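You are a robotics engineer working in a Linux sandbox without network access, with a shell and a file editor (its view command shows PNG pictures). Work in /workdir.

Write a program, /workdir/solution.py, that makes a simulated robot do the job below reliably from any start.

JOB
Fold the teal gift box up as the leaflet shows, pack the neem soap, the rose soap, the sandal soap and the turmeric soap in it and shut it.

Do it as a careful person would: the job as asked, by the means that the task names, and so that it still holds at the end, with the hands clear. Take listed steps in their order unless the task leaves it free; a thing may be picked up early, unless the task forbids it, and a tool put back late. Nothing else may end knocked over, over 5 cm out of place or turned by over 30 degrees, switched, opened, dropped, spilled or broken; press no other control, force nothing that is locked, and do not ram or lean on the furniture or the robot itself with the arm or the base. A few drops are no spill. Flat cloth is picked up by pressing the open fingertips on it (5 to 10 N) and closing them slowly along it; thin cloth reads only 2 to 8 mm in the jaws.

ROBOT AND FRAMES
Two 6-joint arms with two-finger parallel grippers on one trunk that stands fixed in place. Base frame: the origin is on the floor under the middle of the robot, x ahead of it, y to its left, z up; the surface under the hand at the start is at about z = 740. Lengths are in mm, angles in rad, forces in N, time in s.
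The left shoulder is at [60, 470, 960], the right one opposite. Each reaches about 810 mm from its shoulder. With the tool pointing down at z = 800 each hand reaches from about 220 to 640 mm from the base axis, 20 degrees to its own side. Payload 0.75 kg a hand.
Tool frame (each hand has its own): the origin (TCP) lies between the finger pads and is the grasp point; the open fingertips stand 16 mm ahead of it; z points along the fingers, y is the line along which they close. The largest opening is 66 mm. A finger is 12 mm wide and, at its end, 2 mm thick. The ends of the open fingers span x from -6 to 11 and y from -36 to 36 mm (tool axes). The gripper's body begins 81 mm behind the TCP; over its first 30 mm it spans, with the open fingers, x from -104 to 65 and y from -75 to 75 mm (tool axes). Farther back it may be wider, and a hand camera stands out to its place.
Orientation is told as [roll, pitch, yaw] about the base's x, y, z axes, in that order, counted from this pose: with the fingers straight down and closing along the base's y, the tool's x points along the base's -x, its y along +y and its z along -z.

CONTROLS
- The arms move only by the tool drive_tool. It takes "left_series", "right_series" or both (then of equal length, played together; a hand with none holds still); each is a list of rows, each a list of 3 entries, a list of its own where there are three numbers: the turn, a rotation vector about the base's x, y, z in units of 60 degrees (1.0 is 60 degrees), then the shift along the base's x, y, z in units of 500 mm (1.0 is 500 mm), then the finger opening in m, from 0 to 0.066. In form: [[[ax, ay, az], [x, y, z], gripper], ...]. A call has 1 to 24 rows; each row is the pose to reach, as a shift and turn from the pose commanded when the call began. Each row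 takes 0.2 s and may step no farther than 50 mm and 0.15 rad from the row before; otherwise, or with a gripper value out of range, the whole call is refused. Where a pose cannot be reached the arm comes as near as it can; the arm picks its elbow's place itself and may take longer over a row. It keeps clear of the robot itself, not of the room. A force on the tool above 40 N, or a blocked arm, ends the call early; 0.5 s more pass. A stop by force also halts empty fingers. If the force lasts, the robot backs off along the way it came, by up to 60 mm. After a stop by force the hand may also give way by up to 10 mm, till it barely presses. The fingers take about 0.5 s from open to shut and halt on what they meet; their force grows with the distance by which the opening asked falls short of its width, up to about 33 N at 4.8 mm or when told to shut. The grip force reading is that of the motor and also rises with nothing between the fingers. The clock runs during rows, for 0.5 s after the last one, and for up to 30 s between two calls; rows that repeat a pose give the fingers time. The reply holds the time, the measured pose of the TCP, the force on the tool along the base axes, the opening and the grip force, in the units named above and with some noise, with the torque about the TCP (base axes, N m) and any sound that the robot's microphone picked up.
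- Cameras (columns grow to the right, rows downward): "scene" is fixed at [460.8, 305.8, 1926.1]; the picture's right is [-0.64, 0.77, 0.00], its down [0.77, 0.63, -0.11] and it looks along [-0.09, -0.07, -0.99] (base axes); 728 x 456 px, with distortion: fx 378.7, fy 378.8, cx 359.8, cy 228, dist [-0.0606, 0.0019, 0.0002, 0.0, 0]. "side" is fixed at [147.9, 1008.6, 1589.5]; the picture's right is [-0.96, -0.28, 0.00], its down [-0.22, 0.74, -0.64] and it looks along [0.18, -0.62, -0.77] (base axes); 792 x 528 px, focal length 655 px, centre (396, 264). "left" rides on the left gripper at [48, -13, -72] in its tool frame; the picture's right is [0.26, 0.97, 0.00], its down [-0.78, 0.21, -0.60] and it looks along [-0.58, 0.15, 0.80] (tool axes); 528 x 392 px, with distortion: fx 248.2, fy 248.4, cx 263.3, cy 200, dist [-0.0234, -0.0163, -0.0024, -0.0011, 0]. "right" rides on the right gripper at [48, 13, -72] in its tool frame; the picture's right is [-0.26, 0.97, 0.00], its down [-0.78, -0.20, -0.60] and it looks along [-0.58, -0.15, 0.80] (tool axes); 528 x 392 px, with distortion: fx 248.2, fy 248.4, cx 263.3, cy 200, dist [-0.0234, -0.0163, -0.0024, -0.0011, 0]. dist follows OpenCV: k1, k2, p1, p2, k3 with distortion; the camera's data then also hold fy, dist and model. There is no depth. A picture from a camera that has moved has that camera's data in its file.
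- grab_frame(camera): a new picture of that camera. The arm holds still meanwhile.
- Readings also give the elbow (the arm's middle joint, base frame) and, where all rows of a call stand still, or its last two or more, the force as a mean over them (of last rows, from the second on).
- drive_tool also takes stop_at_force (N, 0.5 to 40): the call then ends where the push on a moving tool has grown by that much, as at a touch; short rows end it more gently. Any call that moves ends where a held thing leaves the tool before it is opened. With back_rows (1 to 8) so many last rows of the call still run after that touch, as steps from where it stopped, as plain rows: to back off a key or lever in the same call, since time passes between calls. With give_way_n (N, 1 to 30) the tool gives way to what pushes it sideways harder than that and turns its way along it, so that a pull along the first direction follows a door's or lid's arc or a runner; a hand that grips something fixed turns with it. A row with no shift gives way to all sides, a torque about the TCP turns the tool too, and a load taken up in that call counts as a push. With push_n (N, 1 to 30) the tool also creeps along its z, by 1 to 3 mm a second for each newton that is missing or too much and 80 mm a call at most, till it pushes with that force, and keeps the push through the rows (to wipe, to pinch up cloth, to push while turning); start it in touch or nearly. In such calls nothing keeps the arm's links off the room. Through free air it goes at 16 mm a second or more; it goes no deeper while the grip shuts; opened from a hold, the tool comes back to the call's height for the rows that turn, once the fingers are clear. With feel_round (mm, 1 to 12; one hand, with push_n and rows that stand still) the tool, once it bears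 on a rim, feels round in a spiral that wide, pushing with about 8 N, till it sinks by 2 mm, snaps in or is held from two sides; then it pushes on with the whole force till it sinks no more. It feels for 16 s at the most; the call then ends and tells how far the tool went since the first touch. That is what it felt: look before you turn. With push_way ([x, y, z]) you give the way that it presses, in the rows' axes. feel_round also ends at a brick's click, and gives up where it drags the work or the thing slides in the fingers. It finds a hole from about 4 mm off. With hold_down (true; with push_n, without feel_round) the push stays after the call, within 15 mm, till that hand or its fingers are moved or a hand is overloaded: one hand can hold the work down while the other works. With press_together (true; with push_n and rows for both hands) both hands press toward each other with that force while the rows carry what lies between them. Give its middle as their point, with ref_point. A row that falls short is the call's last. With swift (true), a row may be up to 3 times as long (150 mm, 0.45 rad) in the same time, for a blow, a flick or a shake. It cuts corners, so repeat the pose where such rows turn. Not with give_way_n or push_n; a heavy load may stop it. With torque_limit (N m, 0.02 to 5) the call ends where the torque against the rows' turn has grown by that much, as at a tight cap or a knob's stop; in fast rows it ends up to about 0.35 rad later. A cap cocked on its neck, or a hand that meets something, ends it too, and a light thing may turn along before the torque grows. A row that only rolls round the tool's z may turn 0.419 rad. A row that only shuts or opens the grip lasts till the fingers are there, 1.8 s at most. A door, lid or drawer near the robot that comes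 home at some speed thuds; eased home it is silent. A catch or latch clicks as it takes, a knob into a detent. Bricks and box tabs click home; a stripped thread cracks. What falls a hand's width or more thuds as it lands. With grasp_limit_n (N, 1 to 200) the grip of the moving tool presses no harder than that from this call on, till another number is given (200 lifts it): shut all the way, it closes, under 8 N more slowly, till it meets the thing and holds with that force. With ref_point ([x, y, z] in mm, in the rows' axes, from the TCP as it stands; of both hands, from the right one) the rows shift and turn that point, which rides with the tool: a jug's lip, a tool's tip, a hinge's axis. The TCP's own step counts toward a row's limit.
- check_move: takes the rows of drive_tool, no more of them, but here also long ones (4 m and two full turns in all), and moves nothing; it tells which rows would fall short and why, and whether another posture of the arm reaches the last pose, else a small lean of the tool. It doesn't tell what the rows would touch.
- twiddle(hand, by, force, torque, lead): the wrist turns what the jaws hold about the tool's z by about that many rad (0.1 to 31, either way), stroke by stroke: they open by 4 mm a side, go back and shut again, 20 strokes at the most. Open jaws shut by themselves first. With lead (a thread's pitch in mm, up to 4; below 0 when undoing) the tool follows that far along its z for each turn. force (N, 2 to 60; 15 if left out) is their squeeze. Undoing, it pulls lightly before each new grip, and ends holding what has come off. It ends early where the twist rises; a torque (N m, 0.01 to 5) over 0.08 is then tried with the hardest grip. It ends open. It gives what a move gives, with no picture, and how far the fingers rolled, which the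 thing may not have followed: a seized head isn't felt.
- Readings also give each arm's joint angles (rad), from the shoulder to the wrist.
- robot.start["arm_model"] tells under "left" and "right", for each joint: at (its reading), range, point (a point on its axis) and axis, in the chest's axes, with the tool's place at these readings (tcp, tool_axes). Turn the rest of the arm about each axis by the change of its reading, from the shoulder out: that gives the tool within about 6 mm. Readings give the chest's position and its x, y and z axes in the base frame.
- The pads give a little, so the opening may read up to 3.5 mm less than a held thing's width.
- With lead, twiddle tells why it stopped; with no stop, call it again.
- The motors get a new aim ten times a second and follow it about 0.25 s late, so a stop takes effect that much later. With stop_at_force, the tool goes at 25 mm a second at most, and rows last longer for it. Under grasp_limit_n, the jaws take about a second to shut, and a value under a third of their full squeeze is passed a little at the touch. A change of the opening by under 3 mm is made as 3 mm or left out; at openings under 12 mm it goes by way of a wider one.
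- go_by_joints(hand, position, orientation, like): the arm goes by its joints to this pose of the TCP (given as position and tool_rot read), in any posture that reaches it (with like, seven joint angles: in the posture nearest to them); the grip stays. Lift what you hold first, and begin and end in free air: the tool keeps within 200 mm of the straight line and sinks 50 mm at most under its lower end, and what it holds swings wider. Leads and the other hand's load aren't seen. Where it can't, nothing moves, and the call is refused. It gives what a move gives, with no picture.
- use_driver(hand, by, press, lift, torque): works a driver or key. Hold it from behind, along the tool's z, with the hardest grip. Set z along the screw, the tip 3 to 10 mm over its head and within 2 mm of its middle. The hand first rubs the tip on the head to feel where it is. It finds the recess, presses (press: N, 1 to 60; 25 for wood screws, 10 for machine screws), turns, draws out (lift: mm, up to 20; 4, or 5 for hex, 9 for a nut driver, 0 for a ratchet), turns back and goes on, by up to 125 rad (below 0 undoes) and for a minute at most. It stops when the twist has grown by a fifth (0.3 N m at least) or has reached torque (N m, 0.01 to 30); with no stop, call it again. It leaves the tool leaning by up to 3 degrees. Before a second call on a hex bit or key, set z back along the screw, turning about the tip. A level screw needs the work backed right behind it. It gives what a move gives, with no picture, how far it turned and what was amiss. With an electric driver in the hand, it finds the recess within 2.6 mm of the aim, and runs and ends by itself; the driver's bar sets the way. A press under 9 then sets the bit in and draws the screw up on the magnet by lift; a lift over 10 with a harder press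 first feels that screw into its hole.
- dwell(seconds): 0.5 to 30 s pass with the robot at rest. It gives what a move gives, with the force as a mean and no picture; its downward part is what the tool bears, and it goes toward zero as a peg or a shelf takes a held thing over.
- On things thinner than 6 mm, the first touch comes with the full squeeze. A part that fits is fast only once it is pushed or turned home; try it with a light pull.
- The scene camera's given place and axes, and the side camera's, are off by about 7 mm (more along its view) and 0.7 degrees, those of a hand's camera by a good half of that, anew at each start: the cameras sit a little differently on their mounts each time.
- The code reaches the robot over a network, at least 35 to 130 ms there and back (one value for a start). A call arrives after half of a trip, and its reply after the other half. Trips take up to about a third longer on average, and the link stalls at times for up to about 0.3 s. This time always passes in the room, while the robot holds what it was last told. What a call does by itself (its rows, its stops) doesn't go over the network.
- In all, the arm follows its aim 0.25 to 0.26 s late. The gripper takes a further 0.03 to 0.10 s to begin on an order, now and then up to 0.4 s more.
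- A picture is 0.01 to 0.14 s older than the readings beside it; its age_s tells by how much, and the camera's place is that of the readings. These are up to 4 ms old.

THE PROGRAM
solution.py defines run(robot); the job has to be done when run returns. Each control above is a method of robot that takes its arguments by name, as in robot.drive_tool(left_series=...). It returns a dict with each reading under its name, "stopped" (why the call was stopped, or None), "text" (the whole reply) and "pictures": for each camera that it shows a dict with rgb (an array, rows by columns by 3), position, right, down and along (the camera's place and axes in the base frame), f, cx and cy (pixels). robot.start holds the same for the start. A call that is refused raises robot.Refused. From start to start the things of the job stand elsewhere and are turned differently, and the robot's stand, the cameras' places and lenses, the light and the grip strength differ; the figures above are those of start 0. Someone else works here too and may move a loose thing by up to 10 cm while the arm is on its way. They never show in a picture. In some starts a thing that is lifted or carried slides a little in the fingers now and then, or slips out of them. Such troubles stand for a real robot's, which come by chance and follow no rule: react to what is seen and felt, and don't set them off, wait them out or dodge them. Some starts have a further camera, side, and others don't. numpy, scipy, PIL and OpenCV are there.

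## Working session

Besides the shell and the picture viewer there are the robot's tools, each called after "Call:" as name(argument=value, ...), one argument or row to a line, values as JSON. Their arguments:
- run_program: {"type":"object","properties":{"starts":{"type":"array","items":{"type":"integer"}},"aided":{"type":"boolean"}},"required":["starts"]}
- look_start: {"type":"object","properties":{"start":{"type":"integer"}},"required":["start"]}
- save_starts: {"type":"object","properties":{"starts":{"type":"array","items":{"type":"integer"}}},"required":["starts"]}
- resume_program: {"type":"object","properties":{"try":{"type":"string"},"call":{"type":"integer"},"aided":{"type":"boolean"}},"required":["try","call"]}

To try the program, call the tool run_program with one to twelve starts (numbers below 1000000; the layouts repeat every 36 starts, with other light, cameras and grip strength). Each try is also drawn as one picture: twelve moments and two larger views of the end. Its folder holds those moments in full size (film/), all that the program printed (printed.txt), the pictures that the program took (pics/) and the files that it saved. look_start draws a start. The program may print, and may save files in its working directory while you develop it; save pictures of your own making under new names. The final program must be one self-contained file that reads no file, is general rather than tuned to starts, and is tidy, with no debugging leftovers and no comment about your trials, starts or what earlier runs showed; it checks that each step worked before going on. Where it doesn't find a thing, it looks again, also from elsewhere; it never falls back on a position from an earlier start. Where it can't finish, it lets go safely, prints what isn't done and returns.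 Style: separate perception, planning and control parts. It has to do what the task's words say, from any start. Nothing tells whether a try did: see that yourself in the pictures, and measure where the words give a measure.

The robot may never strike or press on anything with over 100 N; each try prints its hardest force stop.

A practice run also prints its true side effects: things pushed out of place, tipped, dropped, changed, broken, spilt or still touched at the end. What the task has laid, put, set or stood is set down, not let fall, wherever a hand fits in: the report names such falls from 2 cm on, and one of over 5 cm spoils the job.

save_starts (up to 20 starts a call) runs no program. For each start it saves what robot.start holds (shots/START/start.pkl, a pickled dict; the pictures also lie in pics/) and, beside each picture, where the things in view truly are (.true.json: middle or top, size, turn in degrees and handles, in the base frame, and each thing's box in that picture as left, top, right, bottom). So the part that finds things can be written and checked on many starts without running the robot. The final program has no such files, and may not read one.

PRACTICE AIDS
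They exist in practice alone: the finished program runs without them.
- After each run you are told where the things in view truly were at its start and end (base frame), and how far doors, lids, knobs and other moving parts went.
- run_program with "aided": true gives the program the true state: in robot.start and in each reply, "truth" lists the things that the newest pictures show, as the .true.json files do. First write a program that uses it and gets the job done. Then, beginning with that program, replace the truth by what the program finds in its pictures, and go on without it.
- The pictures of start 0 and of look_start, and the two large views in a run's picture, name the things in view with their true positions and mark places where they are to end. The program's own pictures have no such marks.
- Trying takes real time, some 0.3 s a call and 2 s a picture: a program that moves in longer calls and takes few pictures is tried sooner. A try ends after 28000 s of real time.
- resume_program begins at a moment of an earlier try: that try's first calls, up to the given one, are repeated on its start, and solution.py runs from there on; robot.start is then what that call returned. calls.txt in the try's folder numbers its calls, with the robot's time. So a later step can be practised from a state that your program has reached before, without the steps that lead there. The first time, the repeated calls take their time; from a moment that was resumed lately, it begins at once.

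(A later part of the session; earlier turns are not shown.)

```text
truly, at the end (base frame, mm): teal gift box middle [366.0, 589.0, 793.0], turned 109.0 degrees; neem soap middle [595.0, -246.0, 754.0], turned -66.0 degrees; teal gift box inside top [365.0, 588.0, 795.0], turned 109.0 degrees; rose soap middle [526.0, -257.0, 754.0], turned -69.0 degrees; sandal soap middle [644.0, -319.0, 754.0], turned -71.0 degrees; turmeric soap middle [567.0, -352.0, 754.0], turned -65.0 degrees; teal gift box left lid wing middle [252.0, 427.0, 869.0], turned to 0.3 degrees (shut 90.0, open 0.0); teal gift box lid flap middle [149.0, 513.0, 908.0], turned to 1.5 degrees (shut 90.0, open 0.0); teal gift box left back ear middle [330.0, 447.0, 836.0], turned to 0.1 degrees (shut 90.0, open 0.0); teal gift box lid middle [216.0, 536.0, 867.0], turned to 2.3 degrees (shut 90.0, open 0.0); guest soap tray middle [585.0, -288.0, 747.0], turned -157.0 degrees; teal gift box back wall middle [287.0, 561.0, 826.0], turned to 7.0 degrees (shut 90.0, open 0.0); teal gift box left side middle [411.0, 475.0, 805.0], turned to 33.4 degrees (shut 90.0, open 0.0); teal gift box right lid wing middle [176.0, 644.0, 869.0], turned to 0.6 degrees (shut 90.0, open 0.0); teal gift box right back ear middle [244.0, 679.0, 823.0], turned to -0.1 degrees (shut 90.0, open 0.0); teal gift box left front ear middle [492.0, 504.0, 774.0], turned to 0.2 degrees (shut 90.0, open 0.0)
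truly, parts that move: teal gift box right front ear turns from 90 (shut) to 0 (open) degrees: -0 at the start, -0 to -0 on the way, 0 at the end; teal gift box right side turns from 90 (shut) to 0 (open) degrees: 0 at the start, 0 to 0 on the way, 0 at the end; teal gift box front wall turns from 90 (shut) to 0 (open) degrees: -0 at the start, -6.2 to 2.2 on the way, 2.2 at the end; teal gift box wall top turns from 90 (shut) to 0 (open) degrees: -0 at the start, -2.4 to -0 on the way, -0.6 at the end; teal gift box inner wall turns from 90 (shut) to 0 (open) degrees: -0 at the start, -1.8 to -0 on the way, -0.8 at the end; teal gift box right back ear turns from 90 (shut) to 0 (open) degrees: 0 at the start, -0.1 to 0 on the way, -0.1 at the end; teal gift box back wall turns from 90 (shut) to 0 (open) degrees: -0 at the start, -8.3 to 7 on the way, 7 at the end; teal gift box left front ear turns from 90 (shut) to 0 (open) degrees: -0 at the start, -0 to 0.2 on the way, 0.2 at the end
Given up on folding the sides up: the box is not to be seen.
Not done: folding the sides up, folding the ears in, locking the front wall, creasing the wings and the flap, folding the back wall up, packing the soaps, shutting the lid, putting the tray back, pressing the lid home.

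start 1049: the program ran to its end; ended at 1458 s after 694 calls; force stops 1, the hardest at 40 N; side effects: none; picture: runs/116_start1049/film.png
truly, at the start (base frame, mm): teal gift box middle [331.0, 87.0, 741.0], turned -78.0 degrees; neem soap middle [501.0, -264.0, 754.0], turned 170.0 degrees; teal gift box inside top [333.0, 87.0, 743.0], turned -78.0 degrees; rose soap middle [520.0, -182.0, 754.0], turned 165.0 degrees; sandal soap middle [400.0, -241.0, 754.0], turned 163.0 degrees; turmeric soap middle [418.0, -159.0, 754.0], turned 169.0 degrees; teal gift box back wall middle [420.0, 106.0, 741.0], turned to -0.0 degrees (shut 90.0, open 0.0); guest soap tray middle [460.0, -212.0, 747.0], turned 77.0 degrees; teal gift box front wall middle [242.0, 68.0, 741.0], turned to -0.0 degrees (shut 90.0, open 0.0); teal gift box right side middle [357.0, -36.0, 741.0], turned to 0.0 degrees (shut 90.0, open 0.0); teal gift box left side middle [305.0, 210.0, 741.0], turned to 0.0 degrees (shut 90.0, open 0.0); teal gift box wall top middle [216.0, 62.0, 741.0], turned to -0.0 degrees (shut 90.0, open 0.0); teal gift box right back ear middle [445.0, -17.0, 741.0], turned to 0.0 degrees (shut 90.0, open 0.0); teal gift box left back ear middle [394.0, 228.0, 741.0], turned to 0.0 degrees (shut 90.0, open 0.0); teal gift box lid middle [504.0, 123.0, 741.0], turned to -0.0 degrees (shut 90.0, open 0.0); teal gift box right front ear middle [267.0, -55.0, 741.0], turned to -0.0 degrees (shut 90.0, open 0.0)
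truly, at the end (base frame, mm): teal gift box middle [360.0, 14.0, 741.0], turned -19.0 degrees; neem soap middle [316.0, 11.0, 753.0], turned 162.0 degrees; teal gift box inside top [361.0, 16.0, 743.0], turned -19.0 degrees; rose soap middle [391.0, -15.0, 753.0], turned -19.0 degrees; sandal soap middle [328.0, 64.0, 753.0], turned -19.0 degrees; turmeric soap middle [411.0, 36.0, 753.0], turned -19.0 degrees; guest soap tray middle [459.0, -213.0, 747.0], turned 74.0 degrees; teal gift box right front ear middle [408.0, -69.0, 766.0], turned to 89.6 degrees (shut 90.0, open 0.0); teal gift box wall top middle [340.0, -46.0, 789.0], turned to 93.6 degrees (shut 90.0, open 0.0); teal gift box front wall middle [339.0, -49.0, 766.0], turned to 89.4 degrees (shut 90.0, open 0.0); teal gift box right side middle [456.0, -19.0, 766.0], turned to 89.9 degrees (shut 90.0, open 0.0); teal gift box inner wall middle [341.0, -42.0, 766.0], turned to 85.6 degrees (shut 90.0, open 0.0); teal gift box lid flap middle [342.0, -38.0, 769.0], turned to 87.1 degrees (shut 90.0, open 0.0); teal gift box right lid wing middle [453.0, -13.0, 771.0], turned to 92.1 degrees (shut 90.0, open 0.0); box leaflet middle [565.0, 580.0, 873.0], turned -90.0 degrees; teal gift box left back ear middle [310.0, 98.0, 766.0], turned to 89.4 degrees (shut 90.0, open 0.0)
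truly, parts that move: teal gift box back wall turns from 90 (shut) to 0 (open) degrees: -0 at the start, -1.2 to 90.5 on the way, 90 at the end; teal gift box front wall turns from 90 (shut) to 0 (open) degrees: -0 at the start, -3 to 90.7 on the way, 89.4 at the end; teal gift box right side turns from 90 (shut) to 0 (open) degrees: 0 at the start, 0 to 144.9 on the way, 89.9 at the end; teal gift box left side turns from 90 (shut) to 0 (open) degrees: 0 at the start, 0 to 144 on the way, 89.7 at the end; teal gift box wall top turns from 90 (shut) to 0 (open) degrees: -0 at the start, -0.1 to 108.1 on the way, 93.6 at the end; teal gift box right back ear turns from 90 (shut) to 0 (open) degrees: 0 at the start, -24.3 to 147.9 on the way, 89.4 at the end; teal gift box left back ear turns from 90 (shut) to 0 (open) degrees: 0 at the start, -21.9 to 151.6 on the way, 89.4 at the end; teal gift box lid turns from 90 (shut) to 0 (open) degrees: -0 at the start, -0.1 to 92.6 on the way, 92.6 at the end
The box is folded, packed and shut.

start 1050: the program ran to its end; ended at 1557 s after 752 calls; force stops 0; side effects: none; picture: runs/116_start1050/film.png
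truly, at the start (base frame, mm): teal gift box middle [270.0, 233.0, 741.0], turned -90.0 degrees; neem soap middle [317.0, -147.0, 754.0], turned 54.0 degrees; teal gift box inside top [272.0, 233.0, 743.0], turned -90.0 degrees; rose soap middle [382.0, -199.0, 754.0], turned 49.0 degrees; sandal soap middle [381.0, -66.0, 754.0], turned 47.0 degrees; turmeric soap middle [447.0, -118.0, 754.0], turned 53.0 degrees; guest soap tray middle [382.0, -133.0, 747.0], turned -39.0 degrees; teal gift box right back ear middle [360.0, 107.0, 741.0], turned to 0.0 degrees (shut 90.0, open 0.0); teal gift box right side middle [270.0, 107.0, 741.0], turned to 0.0 degrees (shut 90.0, open 0.0); teal gift box back wall middle [361.0, 232.0, 741.0], turned to -0.0 degrees (shut 90.0, open 0.0); teal gift box right lid wing middle [449.0, 117.0, 741.0], turned to 0.0 degrees (shut 90.0, open 0.0); teal gift box lid middle [446.0, 232.0, 741.0], turned to -0.0 degrees (shut 90.0, open 0.0); teal gift box right front ear middle [177.0, 108.0, 741.0], turned to -0.0 degrees (shut 90.0, open 0.0); teal gift box front wall middle [179.0, 233.0, 741.0], turned to -0.0 degrees (shut 90.0, open 0.0); teal gift box wall top middle [152.0, 233.0, 741.0], turned to -0.0 degrees (shut 90.0, open 0.0); teal gift box left back ear middle [361.0, 358.0, 741.0], turned to 0.0 degrees (shut 90.0, open 0.0)
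truly, at the end (base frame, mm): teal gift box middle [381.0, 107.0, 741.0], turned -21.0 degrees; neem soap middle [338.0, 104.0, 753.0], turned -21.0 degrees; teal gift box inside top [382.0, 108.0, 743.0], turned -21.0 degrees; rose soap middle [413.0, 71.0, 753.0], turned 159.0 degrees; sandal soap middle [357.0, 154.0, 753.0], turned 160.0 degrees; turmeric soap middle [430.0, 122.0, 753.0], turned 159.0 degrees; guest soap tray middle [381.0, -143.0, 747.0], turned -39.0 degrees; teal gift box left back ear middle [335.0, 193.0, 765.0], turned to 89.4 degrees (shut 90.0, open 0.0); teal gift box left lid wing middle [292.0, 146.0, 772.0], turned to 87.8 degrees (shut 90.0, open 0.0); teal gift box left side middle [287.0, 143.0, 766.0], turned to 90.0 degrees (shut 90.0, open 0.0); teal gift box back wall middle [406.0, 170.0, 766.0], turned to 87.4 degrees (shut 90.0, open 0.0); teal gift box lid middle [384.0, 113.0, 789.0], turned to 92.7 degrees (shut 90.0, open 0.0); box leaflet middle [520.0, 665.0, 873.0], turned -90.0 degrees
truly, parts that move: teal gift box right back ear turns from 90 (shut) to 0 (open) degrees: 0 at the start, -21.4 to 147.1 on the way, 89.6 at the end; teal gift box right side turns from 90 (shut) to 0 (open) degrees: 0 at the start, 0 to 143.4 on the way, 89.7 at the end; teal gift box back wall turns from 90 (shut) to 0 (open) degrees: -0 at the start, -0.6 to 90.5 on the way, 87.4 at the end; teal gift box right lid wing turns from 90 (shut) to 0 (open) degrees: 0 at the start, 0 to 158.8 on the way, 91.2 at the end; teal gift box lid turns from 90 (shut) to 0 (open) degrees: -0 at the start, -0.1 to 92.7 on the way, 92.7 at the end; teal gift box right front ear turns from 90 (shut) to 0 (open) degrees: -0 at the start, -21.4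 to 148.4 on the way, 89.6 at the end; teal gift box front wall turns from 90 (shut) to 0 (open) degrees: -0 at the start, -0.4 to 90.6 on the way, 89.4 at the end; teal gift box wall top turns from 90 (shut) to 0 (open) degrees: -0 at the start, -0.1 to 105.4 on the way, 91.1 at the end
The box is folded, packed and shut.

start 1051: the program ran to its end; ended at 1604 s after 772 calls; force stops 3, the hardest at 40 N; side effects: none; picture: runs/116_start1051/film.png
truly, at the start (base frame, mm): teal gift box middle [345.0, 65.0, 741.0], turned -79.0 degrees; neem soap middle [372.0, -197.0, 754.0], turned 9.0 degrees; teal gift box inside top [346.0, 66.0, 743.0], turned -79.0 degrees; rose soap middle [382.0, -280.0, 754.0], turned 4.0 degrees; sandal soap middle [476.0, -185.0, 754.0], turned 2.0 degrees; turmeric soap middle [485.0, -269.0, 754.0], turned 8.0 degrees; guest soap tray middle [429.0, -233.0, 747.0], turned -84.0 degrees; teal gift box front wall middle [255.0, 48.0, 741.0], turned to -0.0 degrees (shut 90.0, open 0.0); teal gift box wall top middle [229.0, 43.0, 741.0], turned to -0.0 degrees (shut 90.0, open 0.0); teal gift box inner wall middle [202.0, 38.0, 741.0], turned to -0.0 degrees (shut 90.0, open 0.0); teal gift box left front ear middle [230.0, 171.0, 741.0], turned to -0.0 degrees (shut 90.0, open 0.0); teal gift box right front ear middle [277.0, -75.0, 741.0], turned to -0.0 degrees (shut 90.0, open 0.0); teal gift box left side middle [321.0, 189.0, 741.0], turned to 0.0 degrees (shut 90.0, open 0.0); teal gift box right side middle [368.0, -58.0, 741.0], turned to 0.0 degrees (shut 90.0, open 0.0); teal gift box back wall middle [434.0, 82.0, 741.0], turned to -0.0 degrees (shut 90.0, open 0.0); teal gift box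 left back ear middle [410.0, 205.0, 741.0], turned to 0.0 degrees (shut 90.0, open 0.0)
truly, at the end (base frame, mm): teal gift box middle [356.0, -20.0, 741.0], turned -22.0 degrees; neem soap middle [310.0, -21.0, 753.0], turned -22.0 degrees; teal gift box inside top [356.0, -19.0, 743.0], turned -22.0 degrees; rose soap middle [388.0, -52.0, 753.0], turned 159.0 degrees; sandal soap middle [335.0, 26.0, 753.0], turned 159.0 degrees; turmeric soap middle [406.0, -3.0, 753.0], turned 158.0 degrees; guest soap tray middle [432.0, -242.0, 747.0], turned -84.0 degrees; teal gift box right front ear middle [399.0, -106.0, 766.0], turned to 89.6 degrees (shut 90.0, open 0.0); teal gift box wall top middle [332.0, -79.0, 789.0], turned to 92.6 degrees (shut 90.0, open 0.0); teal gift box right side middle [450.0, -58.0, 766.0], turned to 89.6 degrees (shut 90.0, open 0.0); teal gift box right lid wing middle [447.0, -53.0, 771.0], turned to 91.8 degrees (shut 90.0, open 0.0); teal gift box front wall middle [331.0, -82.0, 766.0], turned to 89.4 degrees (shut 90.0, open 0.0); teal gift box inner wall middle [334.0, -76.0, 766.0], turned to 87.0 degrees (shut 90.0, open 0.0); teal gift box lid flap middle [335.0, -72.0, 768.0], turned to 87.5 degrees (shut 90.0, open 0.0); teal gift box lid middle [358.0, -15.0, 789.0], turned to 91.9 degrees (shut 90.0, open 0.0); teal gift box left front ear middle [265.0, -52.0, 766.0], turned to 89.6 degrees (shut 90.0, open 0.0)
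truly, parts that move: teal gift box front wall turns from 90 (shut) to 0 (open) degrees: -0 at the start, -0.1 to 90.5 on the way, 89.4 at the end; teal gift box wall top turns from 90 (shut) to 0 (open) degrees: -0 at the start, -0.1 to 107.1 on the way, 92.6 at the end; teal gift box inner wall turns from 90 (shut) to 0 (open) degrees: -0 at the start, -2.3 to 110.6 on the way, 87 at the end; teal gift box left front ear turns from 90 (shut) to 0 (open) degrees: -0 at the start, -27.5 to 148 on the way, 89.6 at the end; teal gift box right front ear turns from 90 (shut) to 0 (open) degrees: -0 at the start, -27.9 to 148.9 on the way, 89.6 at the end; teal gift box left side turns from 90 (shut) to 0 (open) degrees: 0 at the start, 0 to 146 on the way, 89.5 at the end; teal gift box right side turns from 90 (shut) to 0 (open) degrees: 0 at the start, 0 to 146.5 on the way, 89.6 at the end; teal gift box back wall turns from 90 (shut) to 0 (open) degrees: -0 at the start, -0.8 to 90.5 on the way, 90 at the end
The box is folded, packed and shut.
```

```bash
cd /workdir; sed -n '86,135p' runs/116_start1048/calls.txt | awk '{printf "%s:%s:%s  ",$1,$2,substr($4,1,5)}'; echo; echo; sed -n '165,225p' runs/116_start1043/calls.txt | awk '{printf "%s:%s:%s  ",$1,$2,substr($4,1,5)}'; echo; ls runs/116_start1048/film runs/116_start1043/film | tr '\n' ' '; ls runs/116_start1048/pics | grep png | sort -n | tr '\n' ' '
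```

```text
86:171.3:drive  87:172.4:dwell  88:172.6:grab_  89:178.1:drive  90:181.0:drive  91:182.1:dwell  92:182.2:grab_  93:182.5:grab_  94:182.7:grab_  95:192.3:drive  96:192.5:grab_  97:193.6:drive  98:194.5:drive  99:196.2:drive  100:198.0:drive  101:202.3:drive  102:206.9:dwell  103:208.2:drive  104:211.2:drive  105:216.6:drive  106:216.8:grab_  107:217.0:grab_  108:217.1:grab_  109:223.1:drive  110:223.3:grab_  111:224.5:drive  112:225.3:drive  113:227.0:drive  114:228.8:drive  115:233.1:drive  116:237.7:dwell  117:238.8:drive  118:240.3:drive  119:244.7:drive  120:244.8:grab_  121:245.1:grab_  122:245.2:grab_  123:252.7:drive  124:253.9:dwell  125:254.0:grab_  126:257.0:drive  127:259.1:drive  128:260.2:dwell  129:260.4:grab_  130:262.5:drive  131:263.6:dwell  132:263.8:grab_  133:264.0:grab_  134:264.2:grab_  135:275.6:drive  

165:325.4:drive  166:330.6:drive  167:331.9:drive  168:332.0:grab_  169:332.1:grab_  170:332.3:grab_  171:338.1:drive  172:339.3:drive  173:339.3:grab_  174:340.5:drive  175:342.0:drive  176:343.8:drive  177:348.2:drive  178:352.8:dwell  179:353.8:drive  180:356.5:drive  181:361.7:drive  182:362.9:drive  183:362.9:grab_  184:363.1:grab_  185:363.2:grab_  186:369.3:drive  187:370.4:drive  188:370.5:grab_  189:371.6:drive  190:372.3:drive  191:373.9:drive  192:375.7:drive  193:380.0:drive  194:384.6:dwell  195:385.6:drive  196:388.5:drive  197:393.7:drive  198:394.9:drive  199:394.9:grab_  200:395.1:grab_  201:395.2:grab_  202:401.0:drive  203:402.2:drive  204:402.2:grab_  205:403.3:drive  206:404.1:drive  207:405.6:drive  208:407.4:drive  209:411.6:drive  210:412.4:dwell  211:413.4:drive  212:416.1:drive  213:421.5:drive  214:421.6:grab_  215:421.7:grab_  216:421.8:grab_  217:430.6:drive  218:431.7:dwell  219:431.8:grab_  220:435.0:drive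  221:436.9:drive  222:438.0:dwell  223:438.1:grab_  224:440.1:drive  225:441.2:dwell  
runs/116_start1043/film: 00_0s.png 01_31s.png 02_72s.png 03_103s.png 04_155s.png 05_190s.png 06_225s.png 07_299s.png 08_363s.png 09_402s.png 10_465s.png 11_482s.png  runs/116_start1048/film: 00_0s.png 01_26s.png 02_56s.png 03_84s.png 04_97s.png 05_121s.png 06_144s.png 07_181s.png 08_207s.png 09_245s.png 10_280s.png 11_321s.png 000_left.png 000_right.png 000_scene.png 000_side.png 005_scene.png 006_left.png 007_right.png 011_right.png 015_right.png 018_right.png 022_scene.png 023_left.png 024_right.png 033_scene.png 034_left.png 035_right.png 047_scene.png 048_left.png 049_right.png 052_scene.png 059_scene.png 060_left.png 061_right.png 065_left.png 068_left.png 072_left.png 075_left.png 079_left.png 082_left.png 089_right.png 093_right.png 096_right.png 100_right.png 103_right.png 107_right.png 112_scene.png 113_left.png 114_right.png 117_scene.png 128_scene.png 129_left.png 130_right.png 132_scene.png 143_scene.png 144_left.png 145_right.png 148_left.png 153_right.png 156_scene.png 157_left.png 158_right.png 161_left.png 166_right.png 169_scene.png 170_left.png 171_right.png 175_left.png 181_right.png 184_scene.png 185_left.png 186_right.png 
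```

View /workdir/runs/116_start1048/film.png

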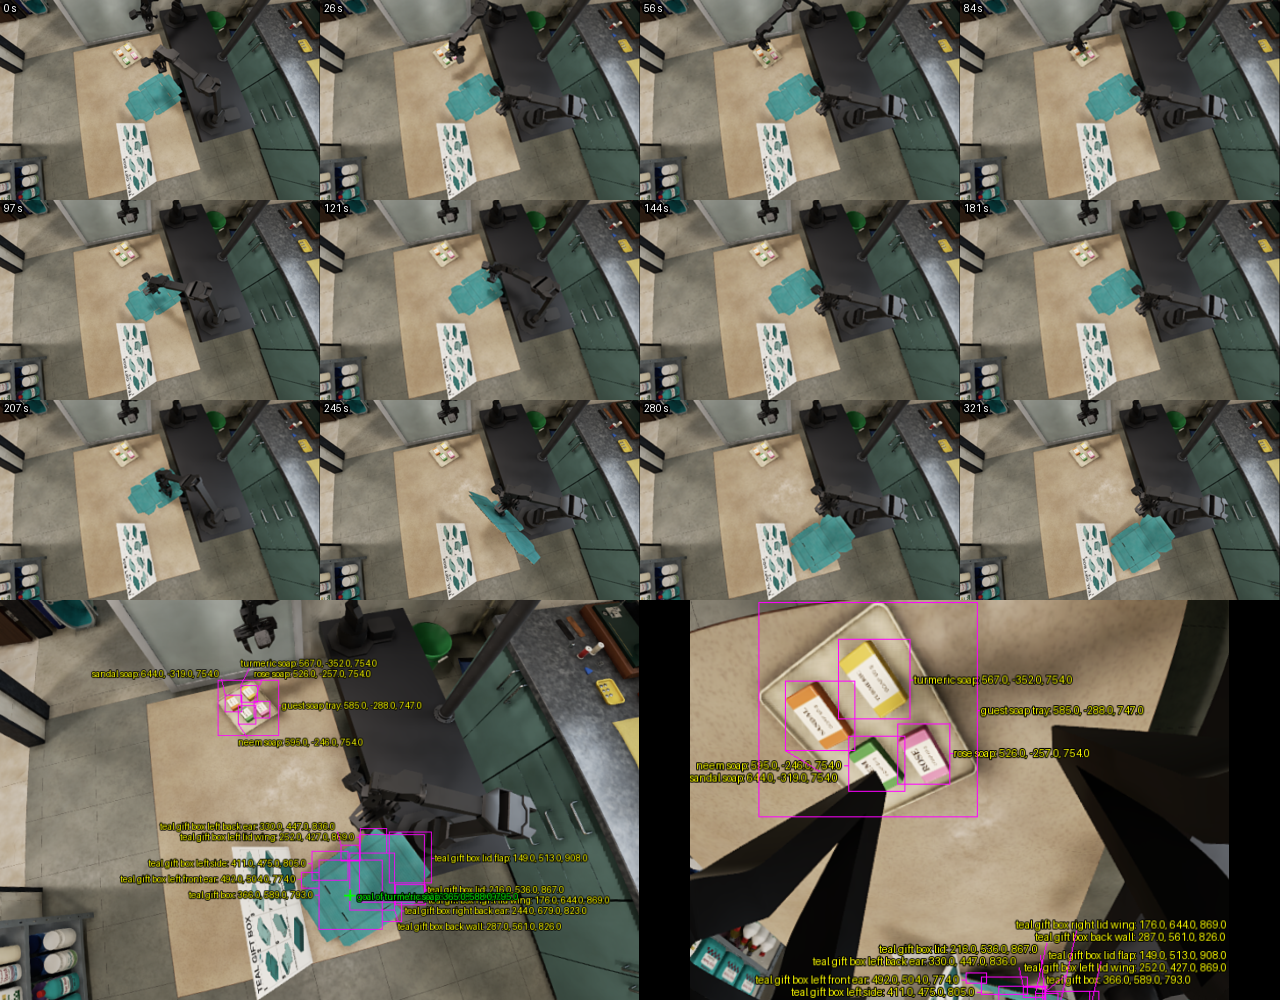

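```bash
cd /workdir; ls; ls src; wc -l src/*.py solution.py
```

```text
camlib.py
dev
mont.py
pics
runs
shots
solution.py
src
start0
a_geometry.py
b_box.py
c_sight.py
c_things.py
c_track.py
d_plan.py
e_control.py
ed.py
f_job.py
g_run.py
mk.sh
mock.py
x_ear.py
x_ear3.py
x_lid.py
x_look.py
x_peek.py
x_prise.py
x_res.py
x_roll.py
x_run.py
x_stop.py
z_dev.py
   211 src/a_geometry.py
    72 src/b_box.py
   273 src/c_sight.py
   116 src/c_things.py
   119 src/c_track.py
   479 src/d_plan.py
   223 src/e_control.py
     2 src/ed.py
   620 src/f_job.py
    15 src/g_run.py
    77 src/mock.py
    13 src/x_ear.py
     2 src/x_ear3.py
    20 src/x_lid.py
    11 src/x_look.py
     4 src/x_peek.py
    31 src/x_prise.py
     3 src/x_res.py
     4 src/x_roll.py
     2 src/x_run.py
    27 src/x_stop.py
   145 src/z_dev.py
  2128 solution.py
  4597 total
```

```bash
cd /workdir; cat src/e_control.py
```

```text
# ======================================================================================
# Arm control
# ======================================================================================

class Blocked(Exception):
    """A move cannot go on: the hand has met something, the place is out of reach, or the work has moved."""


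class Link:
    """The robot, its arms and its latest readings."""

    def __init__(self, robot):
        self.robot, self.readings, self.clicks = robot, robot.start, 0
        self.arms = {side: Arm(self, side) for side in SHOULDER}

    def wait(self, seconds):
        self.readings = self.robot.dwell(seconds=seconds)

    def play(self, arm, steps, **options):
        """Sends an arm its steps of (joints, opening, push); goes on where only a grip has lost touch."""
        while steps:
            rows, states = arm.rows(steps)
            try:
                self.readings = self.robot.drive_tool(**options, **{arm.side + '_series': rows})
            except self.robot.Refused as why:
                raise Blocked(why) from why
            self.clicks += self.readings['text'].count('click')
            why = self.readings['stopped'] or ('out of reach' if 'out of reach' in self.readings['text'] else None)
            if why:
                self.recover(arm)
                if 'left the tool' not in why:
                    raise Blocked(why)
                done = int(np.argmin([np.abs(q - arm.state.q).sum() for q, _, _ in steps[:len(states)]]))
            else:
                done, (arm.commanded, arm.state) = len(states), states[-1]
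            steps = steps[done:]

    def recover(self, moved):
        """A stop ends the commands of both arms, so a hand that was holding the box down presses anew."""
        moved.state = moved.state._replace(gap=min(WIDEST, moved.width()))
        moved.relax(slack=bool(self.readings['stopped']))
        if self.readings['stopped']:
            other = self.arms[OTHER[moved.side]]
            push = other.state.push
            other.relax(slack=True)
            if push.any():
                other.follow([other.aim()._replace(push=push)])


class Arm:
    """One arm, commanded in true coordinates, ahead of its joints' play, sag and give."""
    PLAY = vec(3, 16, 8, 2, 4.5, 3.5) / 1000        # rad
    SAG = vec(0, 3.2, 1.1, 8, 3, 0) / 1000          # rad per N m of its own weight
    STIFFNESS = vec(105, 245, 280, 30, 80, 12)      # N m per rad
    ROLL_END = JOINT_HIGH[5] - 0.05
    State = namedtuple('State', 'q heading gap push')

    def __init__(self, link, side):
        self.link, self.side, self.flaws = link, side, Flaws(side)
        self.state = self.State(self.joints(), np.zeros(6), min(WIDEST, self.width()), np.zeros(3))
        self.relax()

    def width(self):
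        return self.link.readings[self.side + '_width']

    def joints(self):
        """Joint readings, worked back from the tool's pose, which is told more finely."""
        readings = self.link.readings
        fine = inverse(self.side, vec(*readings[self.side + '_position']), tool_axes(readings, self.side))
        coarse = np.delete(readings[self.side + '_joint angles'], 2) * JOINT_SIGNS[self.side]
        return fine if np.abs(fine - coarse).max() < 0.05 else coarse

    def measured(self):
        return Way(*self.flaws.forward(self.joints()), self.width())

    def aim(self):
        return Way(*self.flaws.forward(self.state.q), self.state.gap, self.state.push)

    def lag(self):
        return np.linalg.norm(self.measured().p - self.aim().p)

    def joints_for(self, p, R, roll):
        """Joints for one pose or many, coming from a roll of the wrist; at the end of its travel the wrist stays behind."""
        q = self.flaws.inverse(p, R)
        q[..., 5] = np.clip(roll + (q[..., 5] - roll + np.pi) % (2 * np.pi) - np.pi, -self.ROLL_END, self.ROLL_END)
        return q

    def solve(self, way, roll=0.0):
        q = self.joints_for(way.p, way.R, roll)
        if joint_margin(q) < 0.01:
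            raise Blocked('out of reach')
        return q

    def can_reach(self, way):
        return joint_margin(self.joints_for(way.p, way.R, 0.0)) > 0.02

    def command(self, state):
        p, R, points, directions = chain(self.side, state.q)
        masses = ((0.8, points[1:3].mean(0), 2), (0.75, points[2:4].mean(0), 3), (1.0, points[3] + R[:, 2] * 85, 6))

        def torques(force, at):
            return (directions * np.cross((at - points) / 1000, force)).sum(1)

        weight = sum(torques(-9.81 * mass * UP, at) * (np.arange(6) < borne_by) for mass, at, borne_by in masses)
        return (state.q - self.SAG * weight + self.PLAY * state.heading
                + torques(state.push, p + R @ TIP) / self.STIFFNESS)

    def relax(self, slack=False):
        """Take the present pose for the one that was aimed at; slack joints stand in the middle of their play."""
        self.state = self.state._replace(q=self.joints(), push=np.zeros(3))
        self.commanded = self.command(self.state._replace(heading=np.zeros(6)) if slack else self.state)

    def rows(self, steps):
        """The rows of one call, and the command and the state after each step that they take."""
        origin, start = forward(self.side, self.commanded)
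        rows, states, state, last = [], [], self.state, self.commanded
        for q, gap, push in steps:
            state = self.State(q, np.clip(state.heading + (q - state.q) / 0.0015, -1, 1), gap, push)
            command = self.command(state)
            parts = ways_between(*(Way(*forward(self.side, joints), gap) for joints in (last, command)), 46, 0.14)
            if rows and len(rows) + len(parts) > 24:
                break
            rows += [[(turn_between(start, way.R) / (np.pi / 3)).tolist(), ((way.p - origin) / 500).tolist(),
                      float(np.clip(gap, 0, WIDEST)) / 1000] for way in parts]
            last = command
            states.append((command, state))
        return rows, states

    def follow(self, ways, step=30.0, spin=0.11, jaw=100.0, **options):
        """Go straight from way to way, by at most so many mm, rad and mm of opening a row."""
        steps, q = [], self.state.q
        for a, b in zip([self.aim(), *ways], ways):
            for way in ways_between(a, b, step, spin, jaw):
                q = self.solve(way, q[5])
                steps.append((q, way.gap, way.push))
        self.link.play(self, steps, **options)

    def reach(self, way, tolerance=0.7, tries=2):
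        """Go to a way through free air, and mend what is left of the error."""
        for _ in range(tries):
            self.relax()
            self.follow([way])
            if self.lag() < tolerance:
                break

    def travel(self, way, height):
        """Rise, and swing by the joints to above a way, with the fingertips so high over the table."""
        def going_up(w, q):
            """Joints on the way up from w, drawing in where the arm is too short."""
            yield q
            top = max(w.p[2], TABLE + height + TIP[2])
            inward = unit((SHOULDER[self.side] - w.p) * (1, 1, 0))
            for z in np.linspace(w.p[2], top, int((top - w.p[2]) / 35) + 2)[1:]:
                joints = self.joints_for(vec(*w.p[:2], z) + np.arange(0, 200, 5)[:, None] * inward, w.R, q[5])
                if joint_margin(joints).max() > 0.02:
                    yield joints[np.argmax(joint_margin(joints) > 0.02)]

        self.relax()
        rise, fall = list(going_up(self.aim(), self.state.q)), list(going_up(way, self.solve(way)))
        count = int((np.abs(fall[-1] - rise[-1]) / vec(0.08, 0.08, 0.08, 0.13, 0.13, 0.13)).max()) + 1
        swing = [*np.linspace(rise[-1], fall[-1], count + 1)[1:], fall[-1]]
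        self.link.play(self, [(q, self.state.gap, np.zeros(3)) for q in rise[1:]] + [(q, way.gap, np.zeros(3)) for q in swing])

    def get_to(self, way, height):
        """Travel with an empty hand; where that is broken off, draw back and try once more."""
        try:
            self.travel(way, height)
        except Blocked:
            self.draw_back(self.state.gap, 25)
            self.travel(way, height)

    def draw_back(self, gap, distance):
        """Lets go and retreats: along the fingers if the arm can, else upwards, else up and away from the trunk."""
        for direction in (-self.aim().R[:, 2], UP, unit(UP + X)):
            with suppress(Blocked):
                self.relax()
                way = self.aim().opened(gap)
                return self.follow([way, way, way.shifted(direction * distance)], jaw=12)

    def pinch(self, force):
        self.follow([self.aim().opened(0)] * 3, jaw=8, grasp_limit_n=force)

    def slide_down(self, force):
        """Bears down on what is pinched, and eases the grip till the fingers slide."""
        self.relax()
        down = self.aim()._replace(gap=0, push=-force * UP)
        self.follow([down])
        self.follow([down] * 3, grasp_limit_n=8)
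        self.relax()

    def let_go(self, gap=26.0, distance=APPROACH):
        way = self.aim().shifted(0).opened(gap)
        self.follow([way, way, way.backed(distance)], jaw=12)

    def press(self, way):
        """Come down on the way's point and bear on it with its push."""
        self.reach(way.shifted(UP * 4.5))
        self.follow([way.shifted(UP * 0.5), way], step=3)

    def press_flat(self, way):
        """Press on something that lies flat on the table, and learn from the touch how high the hand truly is."""
        self.press(way)
        for _ in range(4):
            error = self.measured().p[2] - way.p[2] - 0.5
            if error > 8:
                raise Blocked('the hand has come down on something')
            self.flaws.shoulder[2] -= error
            if abs(error) < 0.9:
                return
            self.follow([way], step=3)

    def rock_off(self):
        """Eases a leaning fingertip towards upright where it stands, for it may have dug into the card."""
        way = self.aim()
        tip, axis = way.p + way.R @ TIP, np.cross(UP, way.R[:, 2])
        if np.linalg.norm(axis) > sin(30):
            self.follow([tips_at(tip + UP / 2, turn(unit(axis), angle) @ way.R, way.gap) for angle in (0, 8, 16, 24)])

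    def lift(self, by=70.0):
        way = self.aim()
        self.follow([way.shifted(UP * 3), way.shifted(UP * by)])
```

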